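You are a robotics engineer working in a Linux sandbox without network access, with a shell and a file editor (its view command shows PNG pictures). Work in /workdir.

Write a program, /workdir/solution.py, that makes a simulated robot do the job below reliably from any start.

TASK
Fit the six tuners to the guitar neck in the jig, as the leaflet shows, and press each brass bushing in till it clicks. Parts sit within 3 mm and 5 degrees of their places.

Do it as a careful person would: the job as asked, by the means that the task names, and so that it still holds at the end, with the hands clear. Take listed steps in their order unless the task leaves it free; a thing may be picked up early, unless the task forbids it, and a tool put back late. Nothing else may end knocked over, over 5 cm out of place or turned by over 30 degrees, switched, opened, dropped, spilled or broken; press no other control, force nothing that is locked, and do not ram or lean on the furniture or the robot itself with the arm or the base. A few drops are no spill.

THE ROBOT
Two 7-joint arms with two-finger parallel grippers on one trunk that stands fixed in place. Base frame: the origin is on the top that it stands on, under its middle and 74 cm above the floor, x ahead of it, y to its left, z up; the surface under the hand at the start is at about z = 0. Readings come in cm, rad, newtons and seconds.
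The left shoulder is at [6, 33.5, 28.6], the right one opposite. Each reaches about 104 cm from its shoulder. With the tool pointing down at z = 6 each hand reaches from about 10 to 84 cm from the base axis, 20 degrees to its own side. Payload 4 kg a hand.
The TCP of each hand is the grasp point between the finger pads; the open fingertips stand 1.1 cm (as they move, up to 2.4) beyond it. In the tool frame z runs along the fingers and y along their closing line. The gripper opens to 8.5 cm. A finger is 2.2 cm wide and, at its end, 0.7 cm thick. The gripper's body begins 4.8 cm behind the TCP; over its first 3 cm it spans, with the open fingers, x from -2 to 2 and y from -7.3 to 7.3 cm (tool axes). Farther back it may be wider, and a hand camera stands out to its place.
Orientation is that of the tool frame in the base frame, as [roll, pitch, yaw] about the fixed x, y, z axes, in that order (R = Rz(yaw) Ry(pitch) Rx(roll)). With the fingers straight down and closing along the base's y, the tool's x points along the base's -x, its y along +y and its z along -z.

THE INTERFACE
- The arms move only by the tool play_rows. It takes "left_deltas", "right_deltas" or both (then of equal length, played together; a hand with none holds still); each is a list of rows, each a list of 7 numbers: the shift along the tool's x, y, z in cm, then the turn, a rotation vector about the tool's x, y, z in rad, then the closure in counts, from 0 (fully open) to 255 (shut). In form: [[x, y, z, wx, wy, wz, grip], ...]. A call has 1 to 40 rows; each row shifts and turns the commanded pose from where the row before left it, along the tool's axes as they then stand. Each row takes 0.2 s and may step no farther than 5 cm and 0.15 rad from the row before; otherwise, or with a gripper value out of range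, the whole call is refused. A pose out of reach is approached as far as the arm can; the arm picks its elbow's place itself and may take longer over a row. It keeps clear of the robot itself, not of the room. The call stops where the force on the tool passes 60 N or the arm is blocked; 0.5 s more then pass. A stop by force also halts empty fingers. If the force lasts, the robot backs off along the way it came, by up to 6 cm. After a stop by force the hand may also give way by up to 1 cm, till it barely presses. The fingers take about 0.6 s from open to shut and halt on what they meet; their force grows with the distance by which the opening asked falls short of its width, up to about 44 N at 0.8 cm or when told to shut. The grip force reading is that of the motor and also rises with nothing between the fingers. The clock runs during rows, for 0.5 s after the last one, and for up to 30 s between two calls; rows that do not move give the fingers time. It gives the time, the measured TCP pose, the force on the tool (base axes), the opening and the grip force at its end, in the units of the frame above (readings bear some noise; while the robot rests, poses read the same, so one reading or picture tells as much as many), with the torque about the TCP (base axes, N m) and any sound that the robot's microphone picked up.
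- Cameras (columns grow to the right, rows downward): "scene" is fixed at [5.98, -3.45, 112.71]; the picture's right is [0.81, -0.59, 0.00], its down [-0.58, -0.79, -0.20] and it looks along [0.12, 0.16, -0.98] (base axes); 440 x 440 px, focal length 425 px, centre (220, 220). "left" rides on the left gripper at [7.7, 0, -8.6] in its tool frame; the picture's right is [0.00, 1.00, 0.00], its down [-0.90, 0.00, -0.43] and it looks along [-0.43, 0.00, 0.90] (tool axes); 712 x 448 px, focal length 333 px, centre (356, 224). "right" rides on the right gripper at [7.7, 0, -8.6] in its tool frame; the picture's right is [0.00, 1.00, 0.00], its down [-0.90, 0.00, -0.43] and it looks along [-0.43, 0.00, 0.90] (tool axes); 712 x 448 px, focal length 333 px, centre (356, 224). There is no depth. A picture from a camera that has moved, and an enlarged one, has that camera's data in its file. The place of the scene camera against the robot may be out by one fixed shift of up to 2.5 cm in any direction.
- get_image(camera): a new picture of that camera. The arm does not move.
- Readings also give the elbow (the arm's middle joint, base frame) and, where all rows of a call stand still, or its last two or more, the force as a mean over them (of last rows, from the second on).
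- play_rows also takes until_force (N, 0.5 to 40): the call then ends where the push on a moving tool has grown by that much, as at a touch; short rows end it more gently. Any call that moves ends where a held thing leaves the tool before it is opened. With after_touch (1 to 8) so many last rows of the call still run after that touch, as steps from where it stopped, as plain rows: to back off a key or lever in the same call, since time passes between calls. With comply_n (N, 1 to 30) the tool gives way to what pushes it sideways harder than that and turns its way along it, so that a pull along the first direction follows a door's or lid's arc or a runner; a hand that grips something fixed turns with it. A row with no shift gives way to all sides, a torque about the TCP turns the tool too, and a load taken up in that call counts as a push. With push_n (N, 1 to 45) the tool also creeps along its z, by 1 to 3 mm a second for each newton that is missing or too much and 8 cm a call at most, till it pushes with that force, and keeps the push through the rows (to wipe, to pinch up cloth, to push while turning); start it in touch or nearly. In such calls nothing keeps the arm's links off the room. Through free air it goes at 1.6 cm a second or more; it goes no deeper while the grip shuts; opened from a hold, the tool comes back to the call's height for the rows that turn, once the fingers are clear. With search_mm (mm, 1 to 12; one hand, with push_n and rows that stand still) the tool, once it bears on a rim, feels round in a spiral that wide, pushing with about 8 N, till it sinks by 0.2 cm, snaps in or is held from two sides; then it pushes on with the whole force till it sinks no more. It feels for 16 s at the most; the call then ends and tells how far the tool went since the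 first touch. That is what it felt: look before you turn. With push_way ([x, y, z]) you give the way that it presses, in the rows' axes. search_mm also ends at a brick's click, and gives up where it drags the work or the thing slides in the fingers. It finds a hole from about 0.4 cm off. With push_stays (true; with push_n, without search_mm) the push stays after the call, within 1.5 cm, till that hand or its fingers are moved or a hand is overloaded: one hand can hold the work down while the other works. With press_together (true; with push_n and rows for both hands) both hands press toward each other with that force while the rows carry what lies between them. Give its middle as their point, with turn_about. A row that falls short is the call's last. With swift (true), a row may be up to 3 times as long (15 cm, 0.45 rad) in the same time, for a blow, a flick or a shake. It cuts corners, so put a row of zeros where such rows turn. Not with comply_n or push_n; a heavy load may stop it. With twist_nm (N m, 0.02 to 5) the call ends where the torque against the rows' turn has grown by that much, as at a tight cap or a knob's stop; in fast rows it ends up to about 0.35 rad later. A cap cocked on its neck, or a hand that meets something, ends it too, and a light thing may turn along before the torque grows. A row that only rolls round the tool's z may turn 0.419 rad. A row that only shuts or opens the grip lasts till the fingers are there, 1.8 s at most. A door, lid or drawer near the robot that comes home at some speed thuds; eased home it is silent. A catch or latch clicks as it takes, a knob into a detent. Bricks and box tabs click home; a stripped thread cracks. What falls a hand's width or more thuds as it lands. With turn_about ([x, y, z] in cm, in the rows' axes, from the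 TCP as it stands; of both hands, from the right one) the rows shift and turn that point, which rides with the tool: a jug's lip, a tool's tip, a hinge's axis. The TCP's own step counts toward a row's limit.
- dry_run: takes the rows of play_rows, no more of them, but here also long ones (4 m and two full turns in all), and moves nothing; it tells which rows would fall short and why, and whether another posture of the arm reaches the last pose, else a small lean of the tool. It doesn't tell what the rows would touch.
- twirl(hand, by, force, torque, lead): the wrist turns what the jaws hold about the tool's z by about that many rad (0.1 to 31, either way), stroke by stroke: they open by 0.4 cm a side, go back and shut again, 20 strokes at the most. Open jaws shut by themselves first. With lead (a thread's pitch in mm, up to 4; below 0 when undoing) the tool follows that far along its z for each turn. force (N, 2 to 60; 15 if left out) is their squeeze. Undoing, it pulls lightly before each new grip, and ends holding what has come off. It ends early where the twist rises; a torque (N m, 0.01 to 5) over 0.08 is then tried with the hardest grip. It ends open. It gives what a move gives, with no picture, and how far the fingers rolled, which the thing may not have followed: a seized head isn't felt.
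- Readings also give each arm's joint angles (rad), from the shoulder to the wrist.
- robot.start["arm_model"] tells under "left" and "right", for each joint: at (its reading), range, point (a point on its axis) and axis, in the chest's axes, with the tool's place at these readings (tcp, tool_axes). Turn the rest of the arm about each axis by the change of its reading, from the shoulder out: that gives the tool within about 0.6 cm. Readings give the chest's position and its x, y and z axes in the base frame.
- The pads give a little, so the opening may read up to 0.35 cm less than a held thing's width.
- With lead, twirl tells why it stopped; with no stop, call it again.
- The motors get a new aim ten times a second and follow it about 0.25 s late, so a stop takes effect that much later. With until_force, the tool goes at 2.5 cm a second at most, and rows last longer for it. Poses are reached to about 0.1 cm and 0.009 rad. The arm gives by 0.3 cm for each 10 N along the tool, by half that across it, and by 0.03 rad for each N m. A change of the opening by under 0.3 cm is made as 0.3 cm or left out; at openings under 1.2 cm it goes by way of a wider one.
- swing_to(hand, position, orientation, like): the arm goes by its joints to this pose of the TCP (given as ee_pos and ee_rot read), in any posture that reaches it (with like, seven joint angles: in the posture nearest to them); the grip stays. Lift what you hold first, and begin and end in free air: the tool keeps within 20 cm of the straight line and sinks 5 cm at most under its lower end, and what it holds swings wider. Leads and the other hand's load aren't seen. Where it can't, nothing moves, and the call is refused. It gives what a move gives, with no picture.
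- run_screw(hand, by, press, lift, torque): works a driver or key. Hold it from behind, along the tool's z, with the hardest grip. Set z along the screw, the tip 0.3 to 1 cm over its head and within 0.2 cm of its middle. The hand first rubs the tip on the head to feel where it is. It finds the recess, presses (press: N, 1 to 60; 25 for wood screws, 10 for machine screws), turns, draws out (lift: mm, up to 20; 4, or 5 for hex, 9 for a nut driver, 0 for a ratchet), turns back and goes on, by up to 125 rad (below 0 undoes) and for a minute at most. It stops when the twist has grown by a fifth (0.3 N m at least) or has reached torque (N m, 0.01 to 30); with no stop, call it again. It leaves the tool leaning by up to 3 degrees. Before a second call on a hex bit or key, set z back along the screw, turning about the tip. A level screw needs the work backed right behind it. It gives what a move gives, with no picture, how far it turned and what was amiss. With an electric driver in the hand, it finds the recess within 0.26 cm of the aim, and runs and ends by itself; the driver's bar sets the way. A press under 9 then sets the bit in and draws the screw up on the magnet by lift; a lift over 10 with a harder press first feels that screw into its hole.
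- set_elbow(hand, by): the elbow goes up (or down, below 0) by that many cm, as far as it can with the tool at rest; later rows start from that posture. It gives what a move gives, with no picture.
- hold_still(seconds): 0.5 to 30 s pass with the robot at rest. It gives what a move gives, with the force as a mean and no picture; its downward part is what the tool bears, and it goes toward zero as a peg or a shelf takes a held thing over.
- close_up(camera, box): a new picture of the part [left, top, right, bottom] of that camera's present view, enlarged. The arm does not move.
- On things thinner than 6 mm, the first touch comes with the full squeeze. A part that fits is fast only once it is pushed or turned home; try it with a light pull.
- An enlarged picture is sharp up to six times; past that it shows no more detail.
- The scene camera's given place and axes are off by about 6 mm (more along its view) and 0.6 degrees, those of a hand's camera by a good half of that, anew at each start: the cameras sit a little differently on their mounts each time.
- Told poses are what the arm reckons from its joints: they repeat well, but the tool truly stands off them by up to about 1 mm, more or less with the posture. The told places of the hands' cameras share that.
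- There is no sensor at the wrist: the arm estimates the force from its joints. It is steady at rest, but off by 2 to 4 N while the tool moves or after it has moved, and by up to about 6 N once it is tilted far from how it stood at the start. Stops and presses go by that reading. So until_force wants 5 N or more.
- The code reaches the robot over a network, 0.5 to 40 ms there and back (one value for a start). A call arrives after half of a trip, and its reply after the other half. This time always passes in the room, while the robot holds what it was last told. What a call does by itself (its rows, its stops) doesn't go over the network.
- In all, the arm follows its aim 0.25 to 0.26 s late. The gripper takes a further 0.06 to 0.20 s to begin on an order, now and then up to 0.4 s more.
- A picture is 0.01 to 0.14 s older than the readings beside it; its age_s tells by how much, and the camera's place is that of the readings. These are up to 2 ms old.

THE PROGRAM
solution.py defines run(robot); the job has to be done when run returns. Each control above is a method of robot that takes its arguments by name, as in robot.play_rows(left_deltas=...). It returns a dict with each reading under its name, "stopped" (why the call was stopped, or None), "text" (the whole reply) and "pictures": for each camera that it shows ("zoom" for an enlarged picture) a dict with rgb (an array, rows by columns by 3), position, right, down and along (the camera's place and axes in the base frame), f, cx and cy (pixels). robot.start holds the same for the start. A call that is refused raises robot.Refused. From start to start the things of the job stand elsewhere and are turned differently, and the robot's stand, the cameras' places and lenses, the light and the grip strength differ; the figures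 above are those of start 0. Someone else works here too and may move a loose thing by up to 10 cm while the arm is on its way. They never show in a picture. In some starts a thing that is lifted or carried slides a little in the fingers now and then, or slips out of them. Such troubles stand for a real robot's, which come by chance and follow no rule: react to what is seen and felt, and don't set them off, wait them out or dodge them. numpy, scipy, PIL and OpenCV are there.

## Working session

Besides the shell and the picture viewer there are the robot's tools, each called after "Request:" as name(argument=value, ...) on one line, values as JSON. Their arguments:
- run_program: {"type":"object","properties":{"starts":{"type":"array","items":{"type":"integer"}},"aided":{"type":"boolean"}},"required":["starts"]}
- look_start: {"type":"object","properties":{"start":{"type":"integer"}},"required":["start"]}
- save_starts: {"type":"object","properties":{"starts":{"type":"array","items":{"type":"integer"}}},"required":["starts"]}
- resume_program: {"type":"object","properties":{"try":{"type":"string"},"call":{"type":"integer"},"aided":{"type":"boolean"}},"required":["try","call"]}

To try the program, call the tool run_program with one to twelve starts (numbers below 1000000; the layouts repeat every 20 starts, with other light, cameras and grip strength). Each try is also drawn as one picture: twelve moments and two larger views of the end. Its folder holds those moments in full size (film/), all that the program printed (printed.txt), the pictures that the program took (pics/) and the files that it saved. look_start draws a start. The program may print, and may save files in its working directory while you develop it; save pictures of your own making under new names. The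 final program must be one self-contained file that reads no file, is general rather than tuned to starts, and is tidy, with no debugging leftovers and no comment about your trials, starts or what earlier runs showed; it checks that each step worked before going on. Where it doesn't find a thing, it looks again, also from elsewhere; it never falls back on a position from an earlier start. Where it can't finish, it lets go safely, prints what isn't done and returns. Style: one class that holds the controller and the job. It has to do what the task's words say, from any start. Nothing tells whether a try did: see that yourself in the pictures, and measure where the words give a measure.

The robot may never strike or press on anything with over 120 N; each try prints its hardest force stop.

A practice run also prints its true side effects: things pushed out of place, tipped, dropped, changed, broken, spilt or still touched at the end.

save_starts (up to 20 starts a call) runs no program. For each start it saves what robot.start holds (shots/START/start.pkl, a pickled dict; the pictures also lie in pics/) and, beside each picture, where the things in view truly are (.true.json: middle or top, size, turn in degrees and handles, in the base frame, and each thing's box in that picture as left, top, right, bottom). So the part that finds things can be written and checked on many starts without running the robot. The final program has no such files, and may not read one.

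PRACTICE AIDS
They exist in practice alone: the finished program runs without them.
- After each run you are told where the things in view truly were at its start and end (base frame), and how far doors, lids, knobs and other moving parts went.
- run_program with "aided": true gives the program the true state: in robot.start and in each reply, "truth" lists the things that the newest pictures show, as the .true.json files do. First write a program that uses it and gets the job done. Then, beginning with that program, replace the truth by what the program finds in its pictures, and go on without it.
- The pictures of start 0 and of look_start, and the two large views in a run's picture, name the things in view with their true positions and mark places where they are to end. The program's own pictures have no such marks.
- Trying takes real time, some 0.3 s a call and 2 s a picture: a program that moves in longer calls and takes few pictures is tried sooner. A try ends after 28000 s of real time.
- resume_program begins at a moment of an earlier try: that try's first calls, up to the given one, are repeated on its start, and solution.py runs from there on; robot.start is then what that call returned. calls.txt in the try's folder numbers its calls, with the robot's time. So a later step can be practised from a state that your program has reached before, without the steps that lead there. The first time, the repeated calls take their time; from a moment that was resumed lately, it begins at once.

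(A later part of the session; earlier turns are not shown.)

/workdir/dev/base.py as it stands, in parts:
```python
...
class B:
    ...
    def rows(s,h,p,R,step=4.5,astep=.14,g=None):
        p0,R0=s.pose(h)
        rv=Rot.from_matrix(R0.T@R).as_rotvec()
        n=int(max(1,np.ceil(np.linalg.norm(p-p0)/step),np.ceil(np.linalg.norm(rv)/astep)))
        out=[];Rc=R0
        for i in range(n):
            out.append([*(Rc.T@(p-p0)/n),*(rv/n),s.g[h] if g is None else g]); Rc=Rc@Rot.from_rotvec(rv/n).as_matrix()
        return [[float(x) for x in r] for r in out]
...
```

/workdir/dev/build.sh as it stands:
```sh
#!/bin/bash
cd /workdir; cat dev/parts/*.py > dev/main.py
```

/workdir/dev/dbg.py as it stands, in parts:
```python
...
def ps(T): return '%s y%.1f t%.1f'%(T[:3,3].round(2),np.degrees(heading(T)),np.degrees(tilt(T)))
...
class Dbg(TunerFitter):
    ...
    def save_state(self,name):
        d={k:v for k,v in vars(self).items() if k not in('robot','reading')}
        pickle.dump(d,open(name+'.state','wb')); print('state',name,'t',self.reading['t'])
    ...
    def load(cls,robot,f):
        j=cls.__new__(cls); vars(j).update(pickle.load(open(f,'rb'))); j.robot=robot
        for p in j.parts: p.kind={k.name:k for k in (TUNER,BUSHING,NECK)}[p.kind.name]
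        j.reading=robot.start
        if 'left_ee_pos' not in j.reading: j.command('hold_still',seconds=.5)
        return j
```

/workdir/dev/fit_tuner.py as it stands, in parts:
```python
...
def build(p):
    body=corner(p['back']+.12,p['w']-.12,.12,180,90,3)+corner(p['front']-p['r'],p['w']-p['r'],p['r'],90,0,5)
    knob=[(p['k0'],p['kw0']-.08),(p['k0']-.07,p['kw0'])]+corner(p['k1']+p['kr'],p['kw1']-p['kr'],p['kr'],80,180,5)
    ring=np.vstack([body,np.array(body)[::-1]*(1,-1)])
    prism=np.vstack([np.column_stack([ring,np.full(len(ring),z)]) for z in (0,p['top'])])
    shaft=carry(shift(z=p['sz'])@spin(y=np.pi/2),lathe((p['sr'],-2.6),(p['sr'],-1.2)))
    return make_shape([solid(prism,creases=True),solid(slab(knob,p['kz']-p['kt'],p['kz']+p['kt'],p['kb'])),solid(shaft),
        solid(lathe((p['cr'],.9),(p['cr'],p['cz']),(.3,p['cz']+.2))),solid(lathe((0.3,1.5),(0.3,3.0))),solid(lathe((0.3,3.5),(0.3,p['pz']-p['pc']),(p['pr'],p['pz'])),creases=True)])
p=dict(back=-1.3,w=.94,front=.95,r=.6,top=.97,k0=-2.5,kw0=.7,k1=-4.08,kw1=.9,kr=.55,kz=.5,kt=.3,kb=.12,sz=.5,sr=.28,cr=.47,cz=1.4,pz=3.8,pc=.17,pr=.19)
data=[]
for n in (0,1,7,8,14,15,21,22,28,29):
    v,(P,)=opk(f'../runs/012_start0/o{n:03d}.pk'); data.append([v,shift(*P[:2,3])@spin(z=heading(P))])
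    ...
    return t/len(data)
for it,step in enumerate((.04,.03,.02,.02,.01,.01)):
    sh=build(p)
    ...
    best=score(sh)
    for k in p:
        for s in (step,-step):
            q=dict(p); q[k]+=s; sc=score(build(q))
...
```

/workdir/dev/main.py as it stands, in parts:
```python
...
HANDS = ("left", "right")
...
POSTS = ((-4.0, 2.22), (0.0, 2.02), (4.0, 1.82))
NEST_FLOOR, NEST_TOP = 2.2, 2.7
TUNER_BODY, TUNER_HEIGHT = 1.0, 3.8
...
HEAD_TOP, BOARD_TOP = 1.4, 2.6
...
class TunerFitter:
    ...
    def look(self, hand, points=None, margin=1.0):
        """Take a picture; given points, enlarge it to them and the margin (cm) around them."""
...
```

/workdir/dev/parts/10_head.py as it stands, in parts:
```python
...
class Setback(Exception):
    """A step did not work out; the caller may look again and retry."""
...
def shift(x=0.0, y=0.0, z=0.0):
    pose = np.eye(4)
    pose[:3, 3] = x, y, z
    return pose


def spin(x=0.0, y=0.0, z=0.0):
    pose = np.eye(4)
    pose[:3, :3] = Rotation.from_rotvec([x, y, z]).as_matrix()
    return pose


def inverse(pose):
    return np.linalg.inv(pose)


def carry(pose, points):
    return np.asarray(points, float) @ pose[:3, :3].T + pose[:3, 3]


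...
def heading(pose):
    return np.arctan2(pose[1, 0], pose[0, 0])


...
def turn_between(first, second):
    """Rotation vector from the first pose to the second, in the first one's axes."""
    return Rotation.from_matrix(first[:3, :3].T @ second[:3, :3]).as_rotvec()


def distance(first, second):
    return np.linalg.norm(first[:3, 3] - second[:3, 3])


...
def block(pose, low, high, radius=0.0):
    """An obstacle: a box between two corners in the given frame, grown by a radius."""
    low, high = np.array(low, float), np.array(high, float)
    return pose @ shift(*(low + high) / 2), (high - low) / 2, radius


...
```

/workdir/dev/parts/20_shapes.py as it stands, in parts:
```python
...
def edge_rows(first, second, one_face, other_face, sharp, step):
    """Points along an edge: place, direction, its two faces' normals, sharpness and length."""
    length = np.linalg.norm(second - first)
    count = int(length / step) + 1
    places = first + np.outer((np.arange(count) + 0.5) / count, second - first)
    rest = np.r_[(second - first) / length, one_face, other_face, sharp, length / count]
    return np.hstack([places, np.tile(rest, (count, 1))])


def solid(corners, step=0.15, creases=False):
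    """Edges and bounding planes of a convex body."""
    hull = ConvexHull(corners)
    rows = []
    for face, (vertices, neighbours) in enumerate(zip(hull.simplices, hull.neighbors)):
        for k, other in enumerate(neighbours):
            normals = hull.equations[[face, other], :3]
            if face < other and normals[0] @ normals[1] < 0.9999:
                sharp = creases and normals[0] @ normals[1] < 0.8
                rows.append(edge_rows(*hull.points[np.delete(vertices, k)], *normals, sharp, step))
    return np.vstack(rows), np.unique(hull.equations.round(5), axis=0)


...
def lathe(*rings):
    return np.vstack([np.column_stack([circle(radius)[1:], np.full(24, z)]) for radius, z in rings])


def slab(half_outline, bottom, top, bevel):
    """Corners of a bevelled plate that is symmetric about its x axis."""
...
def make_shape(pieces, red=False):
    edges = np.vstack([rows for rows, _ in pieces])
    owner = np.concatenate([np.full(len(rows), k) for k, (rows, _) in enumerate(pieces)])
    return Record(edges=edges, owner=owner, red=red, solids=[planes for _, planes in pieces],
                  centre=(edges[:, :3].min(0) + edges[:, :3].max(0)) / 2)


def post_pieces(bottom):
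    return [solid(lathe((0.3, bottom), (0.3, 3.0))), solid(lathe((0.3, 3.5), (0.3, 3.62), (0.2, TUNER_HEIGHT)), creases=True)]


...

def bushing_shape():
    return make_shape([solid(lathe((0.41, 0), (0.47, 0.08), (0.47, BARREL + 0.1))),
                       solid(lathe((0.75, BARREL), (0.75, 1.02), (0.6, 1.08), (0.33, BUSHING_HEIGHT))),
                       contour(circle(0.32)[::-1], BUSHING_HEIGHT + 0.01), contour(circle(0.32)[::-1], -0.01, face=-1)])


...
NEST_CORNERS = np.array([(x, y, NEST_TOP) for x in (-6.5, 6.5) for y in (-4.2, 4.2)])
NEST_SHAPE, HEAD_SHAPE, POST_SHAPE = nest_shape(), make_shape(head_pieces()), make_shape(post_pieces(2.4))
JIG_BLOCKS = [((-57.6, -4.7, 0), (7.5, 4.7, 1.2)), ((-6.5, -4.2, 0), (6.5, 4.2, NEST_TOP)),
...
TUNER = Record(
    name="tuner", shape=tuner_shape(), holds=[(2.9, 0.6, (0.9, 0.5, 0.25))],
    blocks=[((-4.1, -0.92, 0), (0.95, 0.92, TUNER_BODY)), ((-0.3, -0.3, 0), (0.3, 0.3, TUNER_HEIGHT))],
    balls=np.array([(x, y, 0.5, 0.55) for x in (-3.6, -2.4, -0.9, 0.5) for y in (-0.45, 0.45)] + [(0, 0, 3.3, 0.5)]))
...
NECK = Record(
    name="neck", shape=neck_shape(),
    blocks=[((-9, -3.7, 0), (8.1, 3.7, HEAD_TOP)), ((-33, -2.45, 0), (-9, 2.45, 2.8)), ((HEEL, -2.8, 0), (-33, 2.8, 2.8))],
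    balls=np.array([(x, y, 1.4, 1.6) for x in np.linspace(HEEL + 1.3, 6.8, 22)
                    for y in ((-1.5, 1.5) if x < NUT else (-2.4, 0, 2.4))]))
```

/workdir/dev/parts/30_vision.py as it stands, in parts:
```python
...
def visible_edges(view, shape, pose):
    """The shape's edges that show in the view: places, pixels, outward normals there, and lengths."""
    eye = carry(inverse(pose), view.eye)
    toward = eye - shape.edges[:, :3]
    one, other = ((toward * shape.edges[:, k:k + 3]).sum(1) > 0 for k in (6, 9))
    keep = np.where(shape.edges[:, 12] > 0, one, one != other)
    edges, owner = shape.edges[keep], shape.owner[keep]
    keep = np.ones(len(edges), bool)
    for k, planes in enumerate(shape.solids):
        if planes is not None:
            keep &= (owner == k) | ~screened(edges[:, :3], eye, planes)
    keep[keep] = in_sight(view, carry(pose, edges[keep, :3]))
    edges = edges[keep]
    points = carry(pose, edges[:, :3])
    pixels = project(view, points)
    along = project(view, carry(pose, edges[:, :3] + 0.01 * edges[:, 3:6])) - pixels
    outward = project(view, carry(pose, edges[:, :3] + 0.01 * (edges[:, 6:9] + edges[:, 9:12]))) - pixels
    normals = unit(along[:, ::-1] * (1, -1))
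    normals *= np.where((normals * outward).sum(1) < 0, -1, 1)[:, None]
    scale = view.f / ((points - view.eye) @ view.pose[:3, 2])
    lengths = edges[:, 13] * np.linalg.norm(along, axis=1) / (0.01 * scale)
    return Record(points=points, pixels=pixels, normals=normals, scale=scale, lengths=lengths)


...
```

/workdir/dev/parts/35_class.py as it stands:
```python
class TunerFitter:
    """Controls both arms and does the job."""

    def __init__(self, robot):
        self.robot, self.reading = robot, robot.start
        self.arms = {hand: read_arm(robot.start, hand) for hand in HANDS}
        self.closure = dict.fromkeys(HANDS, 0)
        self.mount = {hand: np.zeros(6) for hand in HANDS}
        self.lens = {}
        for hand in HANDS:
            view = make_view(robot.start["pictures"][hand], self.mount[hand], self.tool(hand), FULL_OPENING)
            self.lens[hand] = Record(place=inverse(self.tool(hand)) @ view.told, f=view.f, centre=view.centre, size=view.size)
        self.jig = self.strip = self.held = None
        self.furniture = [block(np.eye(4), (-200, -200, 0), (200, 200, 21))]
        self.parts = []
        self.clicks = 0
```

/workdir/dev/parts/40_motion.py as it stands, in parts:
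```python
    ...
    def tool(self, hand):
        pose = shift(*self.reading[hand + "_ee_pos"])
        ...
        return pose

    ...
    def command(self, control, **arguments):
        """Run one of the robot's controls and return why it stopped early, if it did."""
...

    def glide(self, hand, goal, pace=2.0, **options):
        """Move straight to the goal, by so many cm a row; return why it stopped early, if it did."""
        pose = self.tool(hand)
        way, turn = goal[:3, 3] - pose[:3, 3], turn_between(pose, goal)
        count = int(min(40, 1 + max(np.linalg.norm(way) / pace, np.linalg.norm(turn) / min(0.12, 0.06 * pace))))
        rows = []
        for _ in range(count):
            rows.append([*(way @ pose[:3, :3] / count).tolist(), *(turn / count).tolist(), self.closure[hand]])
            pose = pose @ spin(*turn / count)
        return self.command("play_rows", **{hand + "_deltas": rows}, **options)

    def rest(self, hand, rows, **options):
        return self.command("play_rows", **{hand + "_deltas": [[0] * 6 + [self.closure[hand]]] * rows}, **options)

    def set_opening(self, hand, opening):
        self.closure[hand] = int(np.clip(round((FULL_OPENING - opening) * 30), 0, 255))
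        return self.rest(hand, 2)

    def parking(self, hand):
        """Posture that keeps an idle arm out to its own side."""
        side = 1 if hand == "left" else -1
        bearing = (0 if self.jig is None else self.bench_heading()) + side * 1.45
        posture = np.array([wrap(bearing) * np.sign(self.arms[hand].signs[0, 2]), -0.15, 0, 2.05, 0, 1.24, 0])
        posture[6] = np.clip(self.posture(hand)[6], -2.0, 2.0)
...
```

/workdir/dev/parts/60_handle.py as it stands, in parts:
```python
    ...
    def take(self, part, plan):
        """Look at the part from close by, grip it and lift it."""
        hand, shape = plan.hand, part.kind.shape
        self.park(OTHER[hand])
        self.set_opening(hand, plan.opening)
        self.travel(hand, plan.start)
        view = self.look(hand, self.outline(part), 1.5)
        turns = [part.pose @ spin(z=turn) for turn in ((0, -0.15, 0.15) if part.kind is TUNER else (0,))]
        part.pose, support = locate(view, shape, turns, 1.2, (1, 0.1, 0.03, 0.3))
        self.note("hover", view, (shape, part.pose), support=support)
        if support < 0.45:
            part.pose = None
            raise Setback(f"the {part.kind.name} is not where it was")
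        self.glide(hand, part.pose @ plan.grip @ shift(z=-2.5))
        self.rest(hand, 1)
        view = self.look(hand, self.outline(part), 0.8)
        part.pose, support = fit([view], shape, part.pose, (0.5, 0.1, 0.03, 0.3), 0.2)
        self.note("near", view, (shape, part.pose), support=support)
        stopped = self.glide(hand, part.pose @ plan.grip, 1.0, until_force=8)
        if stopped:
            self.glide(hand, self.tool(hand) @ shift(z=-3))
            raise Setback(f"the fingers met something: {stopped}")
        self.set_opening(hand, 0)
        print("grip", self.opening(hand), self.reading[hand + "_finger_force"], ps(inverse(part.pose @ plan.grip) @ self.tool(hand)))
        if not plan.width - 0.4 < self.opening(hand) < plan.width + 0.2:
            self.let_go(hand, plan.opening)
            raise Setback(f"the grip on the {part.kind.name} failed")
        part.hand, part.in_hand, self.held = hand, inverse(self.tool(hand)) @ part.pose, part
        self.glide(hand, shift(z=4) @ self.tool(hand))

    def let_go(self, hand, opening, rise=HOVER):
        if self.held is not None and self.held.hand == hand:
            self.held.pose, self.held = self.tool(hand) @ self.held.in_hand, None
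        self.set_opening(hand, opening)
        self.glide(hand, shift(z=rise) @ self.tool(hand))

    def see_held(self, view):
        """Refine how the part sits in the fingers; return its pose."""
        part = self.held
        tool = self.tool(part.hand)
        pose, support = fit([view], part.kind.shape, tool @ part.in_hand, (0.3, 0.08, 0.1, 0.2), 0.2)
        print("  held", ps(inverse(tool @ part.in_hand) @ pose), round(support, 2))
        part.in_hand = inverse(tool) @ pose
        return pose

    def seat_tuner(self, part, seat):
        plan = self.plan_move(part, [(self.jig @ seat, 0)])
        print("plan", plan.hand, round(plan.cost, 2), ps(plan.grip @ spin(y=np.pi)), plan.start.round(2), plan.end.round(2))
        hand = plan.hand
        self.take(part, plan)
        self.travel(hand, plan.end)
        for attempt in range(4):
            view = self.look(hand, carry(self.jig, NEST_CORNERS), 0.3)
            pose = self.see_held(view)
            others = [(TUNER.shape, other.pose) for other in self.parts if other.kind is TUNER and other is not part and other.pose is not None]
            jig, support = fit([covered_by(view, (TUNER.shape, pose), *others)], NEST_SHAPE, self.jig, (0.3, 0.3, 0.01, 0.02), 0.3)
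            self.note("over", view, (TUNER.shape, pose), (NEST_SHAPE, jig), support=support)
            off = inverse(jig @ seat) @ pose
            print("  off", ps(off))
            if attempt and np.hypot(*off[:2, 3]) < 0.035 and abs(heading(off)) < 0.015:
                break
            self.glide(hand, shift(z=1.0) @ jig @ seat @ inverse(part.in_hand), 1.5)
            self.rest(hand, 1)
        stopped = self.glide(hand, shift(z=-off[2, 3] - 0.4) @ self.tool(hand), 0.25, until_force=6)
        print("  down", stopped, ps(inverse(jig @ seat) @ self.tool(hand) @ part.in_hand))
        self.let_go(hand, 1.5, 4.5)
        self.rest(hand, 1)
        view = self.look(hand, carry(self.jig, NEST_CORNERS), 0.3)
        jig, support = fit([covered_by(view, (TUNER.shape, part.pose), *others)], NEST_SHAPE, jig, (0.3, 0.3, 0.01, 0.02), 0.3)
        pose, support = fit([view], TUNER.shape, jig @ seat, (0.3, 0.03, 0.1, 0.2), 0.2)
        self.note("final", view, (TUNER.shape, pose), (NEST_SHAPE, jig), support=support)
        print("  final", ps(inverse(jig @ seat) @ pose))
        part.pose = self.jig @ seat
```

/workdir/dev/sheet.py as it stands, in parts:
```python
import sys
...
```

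View /workdir/pics/a.png

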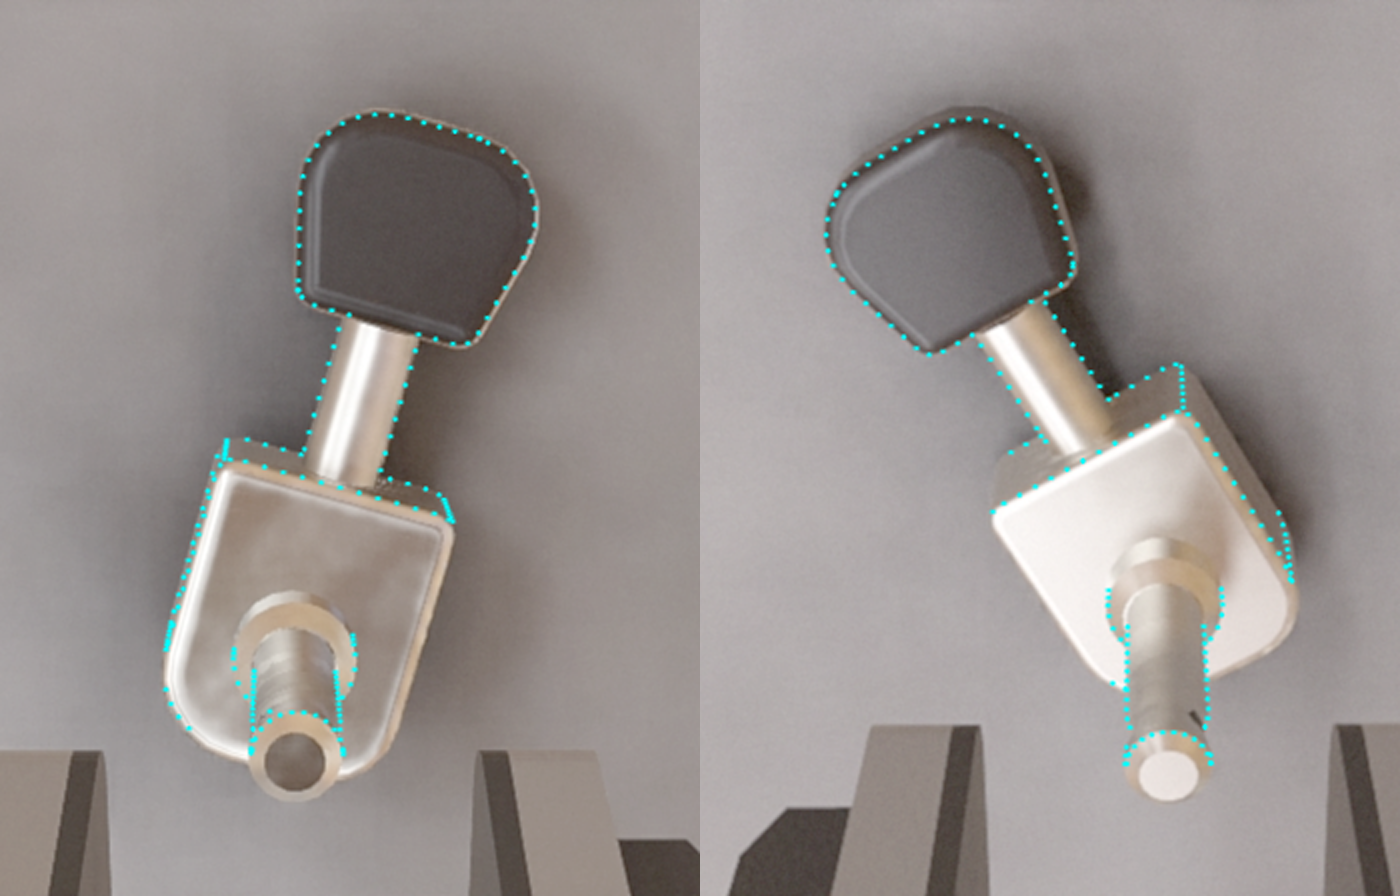

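```bash
cd /workdir/dev; python - <<'E'
p='parts/20_shapes.py'; s=open(p).read()
s=s.replace('''                sharp = creases and normals[0] @ normals[1] < 0.8
                rows.append(edge_rows(*hull.points[np.delete(vertices, k)], *normals, sharp, step))
''','''                normals = normals[np.argsort(-np.abs(normals[:, 2]))]
                sharp = creases and abs(normals[0, 2]) > 0.999
                rows.append(edge_rows(*hull.points[np.delete(vertices, k)], *normals, sharp, step))
''')
open(p,'w').write(s)
p='parts/30_vision.py'; s=open(p).read()
s=s.replace("keep = np.where(shape.edges[:, 12] > 0, one, one != other)","keep = np.choose(shape.edges[:, 12].astype(int), [one != other, one, one | other])")
open(p,'w').write(s)
p='parts/20_shapes.py'; s=open(p).read()
s=s.replace('''                normals = normals[np.argsort(-np.abs(normals[:, 2]))]
                sharp = creases and abs(normals[0, 2]) > 0.999
''','''                sharp = 2 * (creases and np.abs(normals[:, 2]).max() > 0.999)
''')
s=s.replace('''"""Points along an edge: place, direction, its two faces' normals, sharpness and length."""''','''"""Points along an edge: place, direction, its two faces' normals, sharpness and length.

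    An edge shows only on the outline (sharpness 0), with its first face (1) or with either (2).
    """''')
open(p,'w').write(s)
s=open('fit_tuner.py').read()
s=s.replace("    for k in p:\n","    for k in set(p)-{'kz','sz','cz'}:\n").replace("solid(lathe((0.3,3.5),","solid(lathe((0.3,3.3),(0.3,3.5),")
s=s.replace("for n in (0,1,7,8,14,15,21,22,28,29)","for n in (0,1,7,8,14,15,21,22,28,29)").replace("(.04,.03,.02,.02,.01,.01)","(.03,.02,.02,.01,.01,.01,.01)")
open('fit_tuner.py','w').write(s)
E
python fit_tuner.py | tail -11
```

```text
6 0.759 {'back': -1.29, 'w': 0.94, 'front': 0.98, 'r': 0.64, 'top': 0.98, 'k0': -2.54, 'kw0': 0.7, 'k1': -4.08, 'kw1': 0.91, 'kr': 0.59, 'kz': 0.5, 'kt': 0.27, 'kb': 0.15, 'sz': 0.5, 'sr': 0.31, 'cr': 0.46, 'cz': 1.4, 'pz': 3.79, 'pc': 0.26, 'pr': 0.21}
[24.948 36.285  0.078] yaw -138.77 tilt 0.28 0.83
[24.933 36.288  0.063] yaw -138.96 tilt 0.17 0.79
[36.889 40.476 -0.105] yaw 134.69 tilt 0.10 0.74
[36.874 40.471 -0.04 ] yaw 134.63 tilt 0.14 0.76
[37.378 32.384 -0.05 ] yaw 150.06 tilt 0.12 0.73
[37.381 32.376 -0.024] yaw 149.94 tilt 0.14 0.74
[48.184 35.786 -0.049] yaw -68.70 tilt 0.09 0.8
[48.204 35.781  0.   ] yaw -68.66 tilt 0.11 0.8
[42.498 52.636 -0.019] yaw 98.75 tilt 0.04 0.81
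[42.485 52.65  -0.005] yaw 98.78 tilt 0.04 0.81
```

View /workdir/pics/a.png

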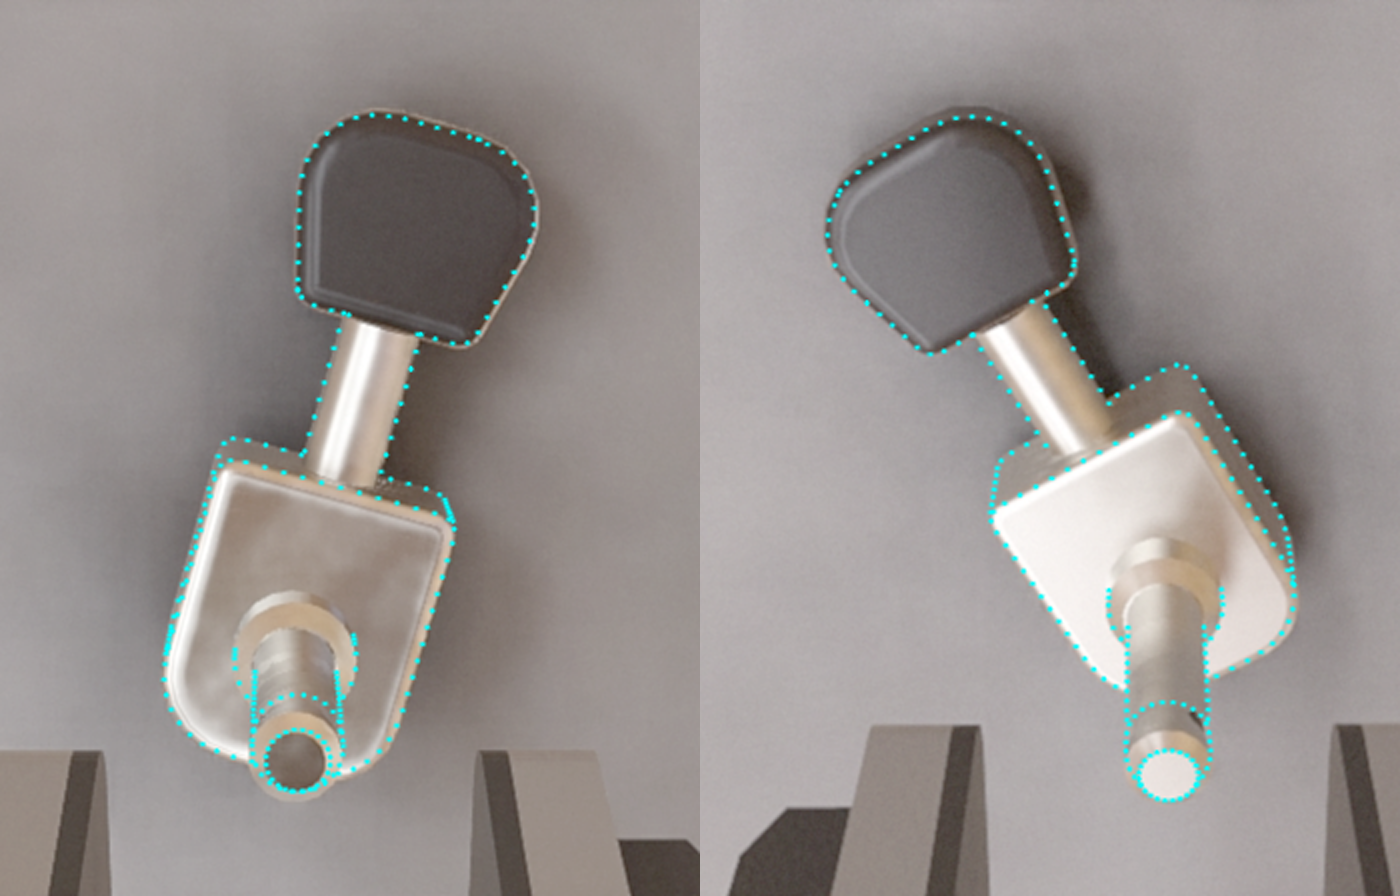

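```bash
cd /workdir/dev; python - <<'E'
p='parts/20_shapes.py'; s=open(p).read()
a=s.index('def post_pieces'); b=s.index('def bushing_shape')
s=s[:a]+'''def post_piece(bottom):
    rows, planes = solid(lathe((0.3, bottom), (0.3, 3.63), (0.205, TUNER_HEIGHT)), creases=True)
    return rows[rows[:, 2] > bottom + 0.01], planes


def tuner_shape():
    body = [(-1.29, 0.82), (-1.25, 0.9), (-1.17, 0.94), (0.34, 0.94), (0.58, 0.89), (0.79, 0.75), (0.93, 0.54), (0.98, 0.3)]
    knob = [(-2.54, 0.62), (-2.61, 0.7), (-3.39, 0.9), (-3.64, 0.89), (-3.87, 0.77), (-4.02, 0.57), (-4.08, 0.32)]
    shaft = carry(shift(z=0.5) @ spin(y=np.pi / 2), lathe((0.31, -2.6), (0.31, -1.2)))
    return make_shape([solid(slab(body, 0, 0.98, 0), creases=True), solid(slab(knob, 0.23, 0.77, 0.15)), solid(shaft),
                       solid(lathe((0.46, 0.9), (0.46, 1.4), (0.3, 1.6))), post_piece(1.5)])


'''+s[b:]
s=s.replace("make_shape(post_pieces(2.4))","make_shape([post_piece(TUNER_BODY + HEAD_TOP)])")
s=s.replace("((-4.1, -0.92, 0), (0.95, 0.92, TUNER_BODY))","((-4.1, -0.95, 0), (1, 0.95, TUNER_BODY))")
open(p,'w').write(s)
p='parts/35_class.py'; s=open(p).read()
s=s.replace("        self.closure = dict","        self.aimed = {hand: self.tool(hand) for hand in HANDS}\n        self.closure = dict")
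open(p,'w').write(s)
p='parts/40_motion.py'; s=open(p).read()
s=s.replace('''        if stopped:
            raise Setback(stopped)

    def travel''','''        self.aimed[hand] = self.tool(hand) if stopped else tools[-1]
        if stopped:
            raise Setback(stopped)

    def travel''')
a=s.index('    def glide'); b=s.index('    def rest')
s=s[:a]+'''    def glide(self, hand, goal, pace=2.0, **options):
        """Move straight to the goal, by so many cm a row; return why it stopped early, if it did."""
        pose = start = self.aimed[hand]
        way, turn = goal[:3, 3] - pose[:3, 3], turn_between(pose, goal)
        count = int(min(40, 1 + max(np.linalg.norm(way) / pace, np.linalg.norm(turn) / min(0.12, 0.06 * pace))))
        rows = []
        for _ in range(count):
            rows.append([*(way @ pose[:3, :3] / count).tolist(), *(turn / count).tolist(), self.closure[hand]])
            pose = pose @ spin(*turn / count)
        stopped = self.command("play_rows", **{hand + "_deltas": rows}, **options)
        if stopped:
            share = (self.tool(hand) - start)[:3, 3] @ way / max(way @ way, 1e-6)
            goal = shift(*share * way) @ start @ spin(*share * turn)
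        self.aimed[hand] = goal if distance(goal, self.tool(hand)) < 0.3 else self.tool(hand)
        return stopped

    def push(self, hand, force, rows=3, **options):
        """Press straight down with the force (N)."""
        stopped = self.rest(hand, rows, push_n=force, push_way=(-self.tool(hand)[2, :3]).tolist(), **options)
        self.aimed[hand] = self.tool(hand)
        return stopped

'''+s[b:]
open(p,'w').write(s)
p='parts/60_handle.py'; s=open(p).read()
s=s.replace("(0.3, 0.08, 0.1, 0.2), 0.2)","(0.2, 0.05, 0.01, 0.1), 0.2)")
s=s.replace("self.glide(hand, shift(z=4) @ self.tool(hand))","self.glide(hand, shift(z=4) @ self.aimed[hand])").replace("shift(z=rise) @ self.tool(hand)","shift(z=rise) @ self.aimed[hand]")
s=s.replace("for attempt in range(4):","for attempt in range(2):").replace("            if attempt and np.hypot(*off[:2, 3]) < 0.035 and abs(heading(off)) < 0.015:\n                break\n","            if attempt:\n                break\n")
s=s.replace('''        stopped = self.glide(hand, shift(z=-off[2, 3] - 0.4) @ self.tool(hand), 0.25, until_force=6)
        print("  down", stopped, ps(inverse(jig @ seat) @ self.tool(hand) @ part.in_hand))
''','''        self.glide(hand, shift(z=0.8) @ jig @ seat @ shift(*self.bias) @ inverse(part.in_hand))
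        stopped = self.glide(hand, shift(z=-1.2) @ self.aimed[hand], 0.2, until_force=6)
        off = inverse(jig @ seat) @ self.tool(hand) @ part.in_hand
        print("  down", bool(stopped), ps(off), self.reading[hand + "_contact_force"])
        if off[2, 3] > 0.25:
            t = self.reading["t"]
            self.push(hand, 10, search_mm=2)
            print("  search", self.reading["t"] - t, ps(inverse(jig @ seat) @ self.tool(hand) @ part.in_hand), self.reading["text"][:400])
''')
s=s.replace("view = self.look(hand, carry(self.jig, NEST_CORNERS), 0.3)","view = self.look(hand, np.vstack([carry(self.jig, NEST_CORNERS), carry(self.jig @ seat, [(-4.2, 0, 0), (-4.2, 0, 2)])]), 0.3)")
open(p,'w').write(s)
E
cd ..; cat > solution.py <<'E'
import sys
sys.path.insert(0,'/workdir/dev')
from dbg import *
def run(robot):
    s=pickle.load(open('/workdir/shots/0/start.pkl','rb'))
    class R: start=s
    j=Dbg(R); j.robot=robot
    j.command('hold_still',seconds=.5); j.aimed={h:j.tool(h) for h in HANDS}
    j.jig=shift(32.15,21.03)@spin(z=np.pi/2)
    j.mount['left']=np.array([.0267,-.0307,-.1266,0,-.0055,.0009]); j.mount['right']=np.array([-.1057,-.1439,-.0283,.008,.0087,-.002])
    j.furniture=[block(shift(56.55,-.3)@spin(y=.52),(-.2,-21,0),(.5,21,30.5)),block(np.eye(4),(72,-23,0),(90,22,27)),block(np.eye(4),(58,33,0),(90,72,17))]
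    j.parts=[Record(kind=TUNER,pose=shift(x,y)@spin(z=np.radians(a+90))@shift(1.6)) for x,y,a in ((26.2,37.3,131),(38.1,39.3,45),(38.9,31.6,60),(47.7,37.3,-159),(42.8,51,9),(58.3,26.9,-90))]
    j.parts.append(Record(kind=NECK,pose=shift(44.2,-10.2)@spin(z=np.radians(88))@shift(24.75)))
    seats=[shift(x,side*y,NEST_FLOOR)@spin(z=-side*np.pi/2) for side in (1,-1) for x,y in POSTS]
    for p,seat,b in zip(j.parts,seats,((0,.1),(0,0),(.12,-.1),(0,0),(-.15,0),(0,0))):
        t=time.time(); j.bias=b
        try: j.seat_tuner(p,seat)
        except Exception as e: print(e); break
        print('real',time.time()-t,'sim',j.reading['t'])
    j.save_state('tuners')
E
dev/build.sh; python - <<'E'
import json,glob
for f in glob.glob('/workdir/shots/0/pics/*scene.true.json'): print(open(f).read()[:1500])
E
```

```text
{"time_s": 0.0, "things": [{"name": "fretted guitar neck", "centre": [44.2, -10.2, 1.4], "size": [65.6, 7.4, 2.8], "yaw": -92.0, "tilt": 0, "foot_top_z": [0.0, 2.9], "box": [274, 135, 414, 322]}, {"name": "tuner", "centre": [47.7, 37.3, 1.9], "size": [1.9, 5.1, 3.8], "yaw": -159.0, "tilt": 0, "foot_top_z": [0.0, 3.8], "box": [247, 86, 265, 100]}, {"name": "tuner", "centre": [26.2, 37.3, 1.9], "size": [1.9, 5.1, 3.8], "yaw": 131.0, "tilt": 0, "foot_top_z": [0.0, 3.8], "box": [189, 127, 199, 145]}, {"name": "tuner", "centre": [38.1, 39.3, 1.9], "size": [1.9, 5.1, 3.8], "yaw": 45.0, "tilt": 0, "foot_top_z": [0.0, 3.8], "box": [215, 100, 233, 111]}, {"name": "tuner", "centre": [58.3, 26.9, 1.9], "size": [1.9, 5.1, 3.8], "yaw": -90.0, "tilt": 0, "foot_top_z": [0.0, 3.8], "box": [300, 90, 317, 106]}, {"name": "tuner", "centre": [38.9, 31.6, 1.9], "size": [1.9, 5.1, 3.8], "yaw": 60.0, "tilt": 0, "foot_top_z": [0.0, 3.8], "box": [234, 121, 252, 130]}, {"name": "tuner", "centre":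 [42.8, 51.0, 1.9], "size": [1.9, 5.1, 3.8], "yaw": 9.0, "tilt": 0, "foot_top_z": [0.0, 3.8], "box": [205, 56, 221, 74]}, {"name": "brass bushing", "centre": [53.4, 22.9, 0.6], "size": [1.5, 1.5, 1.1], "yaw": 84.0, "tilt": 0, "foot_top_z": [0.0, 1.1]}, {"name": "brass bushing", "centre": [26.1, -20.3, 0.6], "size": [1.5, 1.5, 1.1], "yaw": 69.0, "tilt": 0, "foot_top_z": [0.0, 1.1]}, {"name": "brass bushing", "centre": [26.0, -12.1, 0.7], "size": [1.5, 1.5, 1.1], "yaw": 88.0, "tilt": 90, "foot_top_z": [-0.3, 1.7
```

Request:
resume_program(try="010_start0", call=21)

```text
start 0: the program ran to its end; ended at 265 s after 122 calls; force stops 0; side effects: none; picture: runs/014_start0/film.png
truly, at the start (base frame, cm): fretted guitar neck middle [44.2, -10.2, 1.4], turned -92.0 degrees; tuner middle [47.7, 37.3, 1.9], turned -159.0 degrees; tuner middle [26.2, 37.3, 1.9], turned 131.0 degrees; tuner middle [38.1, 39.3, 1.9], turned 45.0 degrees; tuner middle [58.3, 26.9, 1.9], turned -90.0 degrees; tuner middle [38.9, 31.6, 1.9], turned 60.0 degrees; tuner middle [42.8, 51.0, 1.9], turned 9.0 degrees; brass bushing middle [53.4, 22.9, 0.6], turned 84.0 degrees; brass bushing middle [26.1, -20.3, 0.6], turned 69.0 degrees; brass bushing middle [26.0, -12.1, 0.7], turned 88.0 degrees; fret wire carton middle [65.2, 60.0, 4.2], turned -88.0 degrees; nut blanks carton middle [65.2, 42.0, 4.2], turned -93.0 degrees; leaflet middle [66.2, -0.3, 13.3], turned -91.0 degrees
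truly, at the end (base frame, cm): fretted guitar neck middle [44.2, -10.2, 1.4], turned -92.0 degrees; tuner middle [36.0, 17.0, 3.9], turned 90.0 degrees; tuner middle [28.5, 16.9, 3.9], turned -90.0 degrees; tuner middle [28.6, 21.0, 3.9], turned -90.0 degrees; tuner middle [58.3, 26.9, 1.9], turned -90.0 degrees; tuner middle [28.8, 25.0, 3.9], turned -89.0 degrees; tuner middle [39.8, 21.0, 2.4], turned 94.0 degrees; nut blanks carton middle [65.2, 42.0, 4.2], turned -93.0 degrees; leaflet middle [66.2, -0.3, 13.3], turned -91.0 degrees
0.9
  held [ 0.02  0.01 -0.  ] y0.0 t0.2 0.77
  18 over [34.33 17.06  3.2 ] y-179.8 t0.3 | [32.15 21.04 -0.01] y90.2 t0.2 0.73
  off [ 0.05 -0.02  1.02] y0.0 t0.2
  down True [-0.02  0.01  0.35] y0.0 t0.2 [0.9, 1.6, 0.5]
  search 6.5 [ 0.03 -0.01 -0.23] y0.1 t0.5 t: 200.7
left_ee_pos: [34.37, 16.99, 6.39]
left_ee_rot: [-3.121, 0.009, -0.531]
left_contact_force: [-0.9, 1.7, 0.6]
left_mean force: [-1.52, 3.33, 7.26]
left_torque: [-0.19, 0.0, 0.04]
left_opening: 0.6
left_finger_force: 41.9
left_joint angles: [0.56, 0.483, 0.038, 2.222, 0.007, 0.445, -0.002]
left_elbow: [22.91, 23.12, 65.8]
right_ee_pos: [8.97, -56.34, 29.1]
right_ee_rot: [3.14, -0.003, 0.551]
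  19 final [34.39 17.01  2.14] y-179.2 t0.7 | [32.11 21.05  0.02] y90.2 t0.4 0.63
  final [-0.03  0.04 -0.06] y0.5 t0.3
real 31.441202878952026 sim 203.7
plan left 0.63 [-0.   0.   4.4] y0.0 t0.0 [-0.47  0.52  0.03  1.91 -0.03  0.71  1.93] [ 0.44  0.29  0.06  2.22 -0.03  0.63 -0.37]
  20 hover [42.47 52.63 -0.01] y98.7 t0.1 0.82
  21 near [42.5  52.65 -0.02] y98.8 t0.1 0.83
grip 0.6 41.5 [ 0.03 -0.   -0.03] y0.1 t0.3
  held [0.01 0.03 0.01] y0.5 t0.1 0.8
  22 over [34.08 21.03  8.2 ] y-179.4 t0.3 | [32.16 21.06  0.  ] y90.1 t0.3 0.65
  off [ 0.1 -0.   6. ] y0.5 t0.1
  held [ 0.06  0.02 -0.01] y0.2 t0.2 0.8
  23 over [34.1  21.06  3.19] y-179.8 t0.5 | [32.15 21.05  0.01] y90.2 t0.3 0.73
  off [ 0.07 -0.03  0.99] y0.1 t0.3
  down True [-0.09 -0.01  0.35] y0.1 t0.2 [-1.1, 1.5, 1.1]
  search 16.900000000000006 [-0.22  0.01  0.09] y-1.1 t0.6 t: 247.1
left_ee_pos: [34.5, 21.04, 6.72]
left_ee_rot: [-3.136, 0.002, -0.03]
left_contact_force: [0.3, 5.8, 8.3]
left_mean force: [-0.97, 2.18, 8.19]
left_torque: [-0.14, 0.01, 0.02]
left_opening: 0.6
left_finger_force: 41.6
left_joint angles: [0.44, 0.45, 0.056, 2.278, -0.051, 0.417, -0.314]
left_elbow: [22.79, 25.68, 66.41]
right_ee_pos: [8.97, -56.34, 29.1]
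right_ee_rot: [3.14, -0.003, 0.551]

  24 final [34.09 21.06  2.15] y178.5 t2.1 | [32.16 21.07  0.01] y90.2 t0.3 0.3
  final [ 0.09  0.01 -0.05] y-1.6 t2.2
real 43.63343644142151 sim 250.5
plan left 1.05 [-0.  -0.   4.4] y45.0 t0.0 [ 0.12  0.75  0.02  1.44 -0.02  0.96  2.26] [ 0.33  0.26  0.06  2.26 -0.03  0.62 -1.03]
  25 hover [59.82 26.93  0.02] y-1.0 t0.2 0.76
  26 near [59.83 26.95  0.03] y-1.3 t0.6 0.75
the fingers met something: stopped in row 2 (left hand): the force on the tool changed by as much as was asked; the commanded pose now lies on the row's line, as far along as the tool got
state tuners t 265.1
```

```bash
cd /workdir; grep -v -E "hover|near|over |held" runs/014_start0/printed.txt | cut -c1-520
```

```text
plan right 1.39 [0.38 0.1  4.35] y15.0 t15.0 [ 1.34  0.94 -0.02  1.07  0.14  0.89 -0.45] [ 1.01  0.89 -0.02  1.11 -0.17  1.35  2.43]
grip 0.56 42.2 [ 0.01 -0.02 -0.01] y-0.2 t0.0
  off [-0.05  0.01  5.94] y-1.4 t0.5
  off [-0.04  0.02  1.03] y-0.1 t0.3
  down True [0.03 0.11 0.52] y-0.1 t0.3 [0.3, -0.3, 0.7]
  search 5.1000000000000085 [ 0.06 -0.08 -0.1 ] y-0.3 t0.8 t: 91.2
left_ee_pos: [8.96, 56.35, 29.04]
left_ee_rot: [3.141, 0.0, 1.004]
left_contact_force: [0.5, -0.1, 0.5]
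left_mean force: [0.56, -0.16, 0.48]
left_torque: [0.11, 0.18, -0.02]
left_opening: 8.52
left_finger_force: 0.1
left_joint angles: [-1.384, -0.15, 0.056, 2.051, 0.009, 1.239, 0.433]
left_elbow: [4.29, 27.0, 70.21]
right_ee_pos: [30.47, 17.04, 6.41]
right_ee_rot: [3.126, -0.272, -2.854]
r
  4 final [30.01 16.93  2.21] y0.3 t0.6 | [32.18 21.    0.01] y90.2 t0.3 0.83
  final [ 0.03 -0.05 -0.  ] y0.2 t0.5
real 38.87701725959778 sim 94.2
plan left 0.93 [-0.  -0.   4.4] y15.0 t0.0 [-0.2   0.36  0.05  2.21 -0.03  0.57  0.8 ] [ 0.52  0.22  0.07  2.33 -0.03  0.59  2.46]
grip 0.56 42.2 [0.   0.01 0.04] y0.2 t0.2
  off [0.02 0.03 6.11] y1.2 t0.5
  off [-0.05  0.    1.  ] y-0.7 t0.7
  down True [ 0.02  0.   -0.19] y-0.2 t0.3 [0.6, -0.6, 1.1]
  9 final [30.06 21.06  2.15] y0.7 t0.7 | [32.12 21.07 -0.03] y90.2 t0.1 0.76
  final [-0.04 -0.   -0.03] y0.5 t0.6
real 29.333900451660156 sim 130.0
plan left 1.26 [-0.  -0.   4.4] y30.0 t0.0 [ 0.05  0.36  0.05  2.22 -0.03  0.56  0.02] [ 0.38  0.2   0.08  2.36 -0.03  0.58  2.34]
grip 0.6 41.4 [-0.05  0.02 -0.02] y-0.2 t0.0
  off [0.1  0.06 5.98] y0.5 t0.5
  off [-0.03 -0.04  1.  ] y-0.1 t0.1
  down True [ 0.04 -0.13  0.39] y-0.1 t0.1 [-0.7, 2.1, 1.2]
  search 4.299999999999983 [ 0.06  0.16 -0.21] y-0.1 t0.8 t: 162.6
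left_ee_pos: [30.26, 25.12, 6.35]
left_ee_rot: [3.14, 0.024, -2.623]
left_contact_force: [0.7, 0.2, 1.2]
left_mean force: [-0.62, 1.04, 8.15]
left_torque: [-0.05, -0.03, -0.07]
left_opening: 0.6
left_finger_force: 42.0
left_joint angles: [0.349, 0.393, 0.021, 2.461, 0.042, 0.272, 2.255]
left_elbow: [21.39, 27.99, 67.39]
right_ee_pos: [8.97, -56.34, 29.1]
right_ee_rot: [3.14, -0.003, 0.551
  14 final [30.2  25.09  2.16] y1.1 t0.3 | [32.12 21.04 -0.03] y90.3 t0.4 0.73
  final [-0.06  0.07 -0.02] y0.8 t0.5
real 30.841350078582764 sim 165.8
plan left 0.98 [-0.   0.   4.4] y-30.0 t0.0 [-0.05  0.53  0.03  1.88 -0.02  0.73 -1.32] [ 0.55  0.32  0.05  2.16 -0.03  0.66  0.04]
grip 0.6 41.8 [ 0.01  0.01 -0.02] y0.1 t0.3
  off [0.11 0.01 6.  ] y0.5 t0.9
  off [ 0.05 -0.02  1.02] y0.0 t0.2
  down True [-0.02  0.01  0.35] y0.0 t0.2 [0.9, 1.6, 0.5]
  search 6.5 [ 0.03 -0.01 -0.23] y0.1 t0.5 t: 200.7
left_ee_pos: [34.37, 16.99, 6.39]
left_ee_rot: [-3.121, 0.009, -0.531]
left_contact_force: [-0.9, 1.7, 0.6]
left_mean force: [-1.52, 3.33, 7.26]
left_torque: [-0.19, 0.0, 0.04]
left_opening: 0.6
left_finger_force: 41.9
left_joint angles: [0.56, 0.483, 0.038, 2.222, 0.007, 0.445, -0.002]
left_elbow: [22.91, 23.12, 65.8]
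right_ee_pos: [8.97, -56.34, 29.1]
right_ee_rot: [3.14, -0.003, 0.551]
  19 final [34.39 17.01  2.14] y-179.2 t0.7 | [32.11 21.05  0.02] y90.2 t0.4 0.63
  final [-0.03  0.04 -0.06] y0.5 t0.3
real 31.441202878952026 sim 203.7
plan left 0.63 [-0.   0.   4.4] y0.0 t0.0 [-0.47  0.52  0.03  1.91 -0.03  0.71  1.93] [ 0.44  0.29  0.06  2.22 -0.03  0.63 -0.37]
grip 0.6 41.5 [ 0.03 -0.   -0.03] y0.1 t0.3
  off [ 0.1 -0.   6. ] y0.5 t0.1
  off [ 0.07 -0.03  0.99] y0.1 t0.3
  down True [-0.09 -0.01  0.35] y0.1 t0.2 [-1.1, 1.5, 1.1]
  search 16.900000000000006 [-0.22  0.01  0.09] y-1.1 t0.6 t: 247.1
left_ee_pos: [34.5, 21.04, 6.72]
left_ee_rot: [-3.136, 0.002, -0.03]
left_contact_force: [0.3, 5.8, 8.3]
left_mean force: [-0.97, 2.18, 8.19]
left_torque: [-0.14, 0.01, 0.02]
left_opening: 0.6
left_finger_force: 41.6
left_joint angles: [0.44, 0.45, 0.056, 2.278, -0.051, 0.417, -0.314]
left_elbow: [22.79, 25.68, 66.41]
right_ee_pos: [8.97, -56.34, 29.1]
right_ee_rot: [3.14, -0.003, 0.551]

  24 final [34.09 21.06  2.15] y178.5 t2.1 | [32.16 21.07  0.01] y90.2 t0.3 0.3
  final [ 0.09  0.01 -0.05] y-1.6 t2.2
real 43.63343644142151 sim 250.5
plan left 1.05 [-0.  -0.   4.4] y45.0 t0.0 [ 0.12  0.75  0.02  1.44 -0.02  0.96  2.26] [ 0.33  0.26  0.06  2.26 -0.03  0.62 -1.03]
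the fingers met something: stopped in row 2 (left hand): the force on the tool changed by as much as was asked; the commanded pose now lies on the row's line, as far along as the tool got
state tuners t 265.1
```

```bash
cd /workdir; d=runs/014_start0; ls $d/film; python dev/sheet.py pics/a.png 2 1 $d/o018.jpg $d/o023.jpg $d/o024.jpg $d/o026.jpg $(ls $d/film/* | tail -2)
```

```text
00_46s.png
01_59s.png
02_70s.png
03_91s.png
04_104s.png
05_120s.png
06_141s.png
07_163s.png
08_190s.png
09_212s.png
10_247s.png
11_265s.png
```

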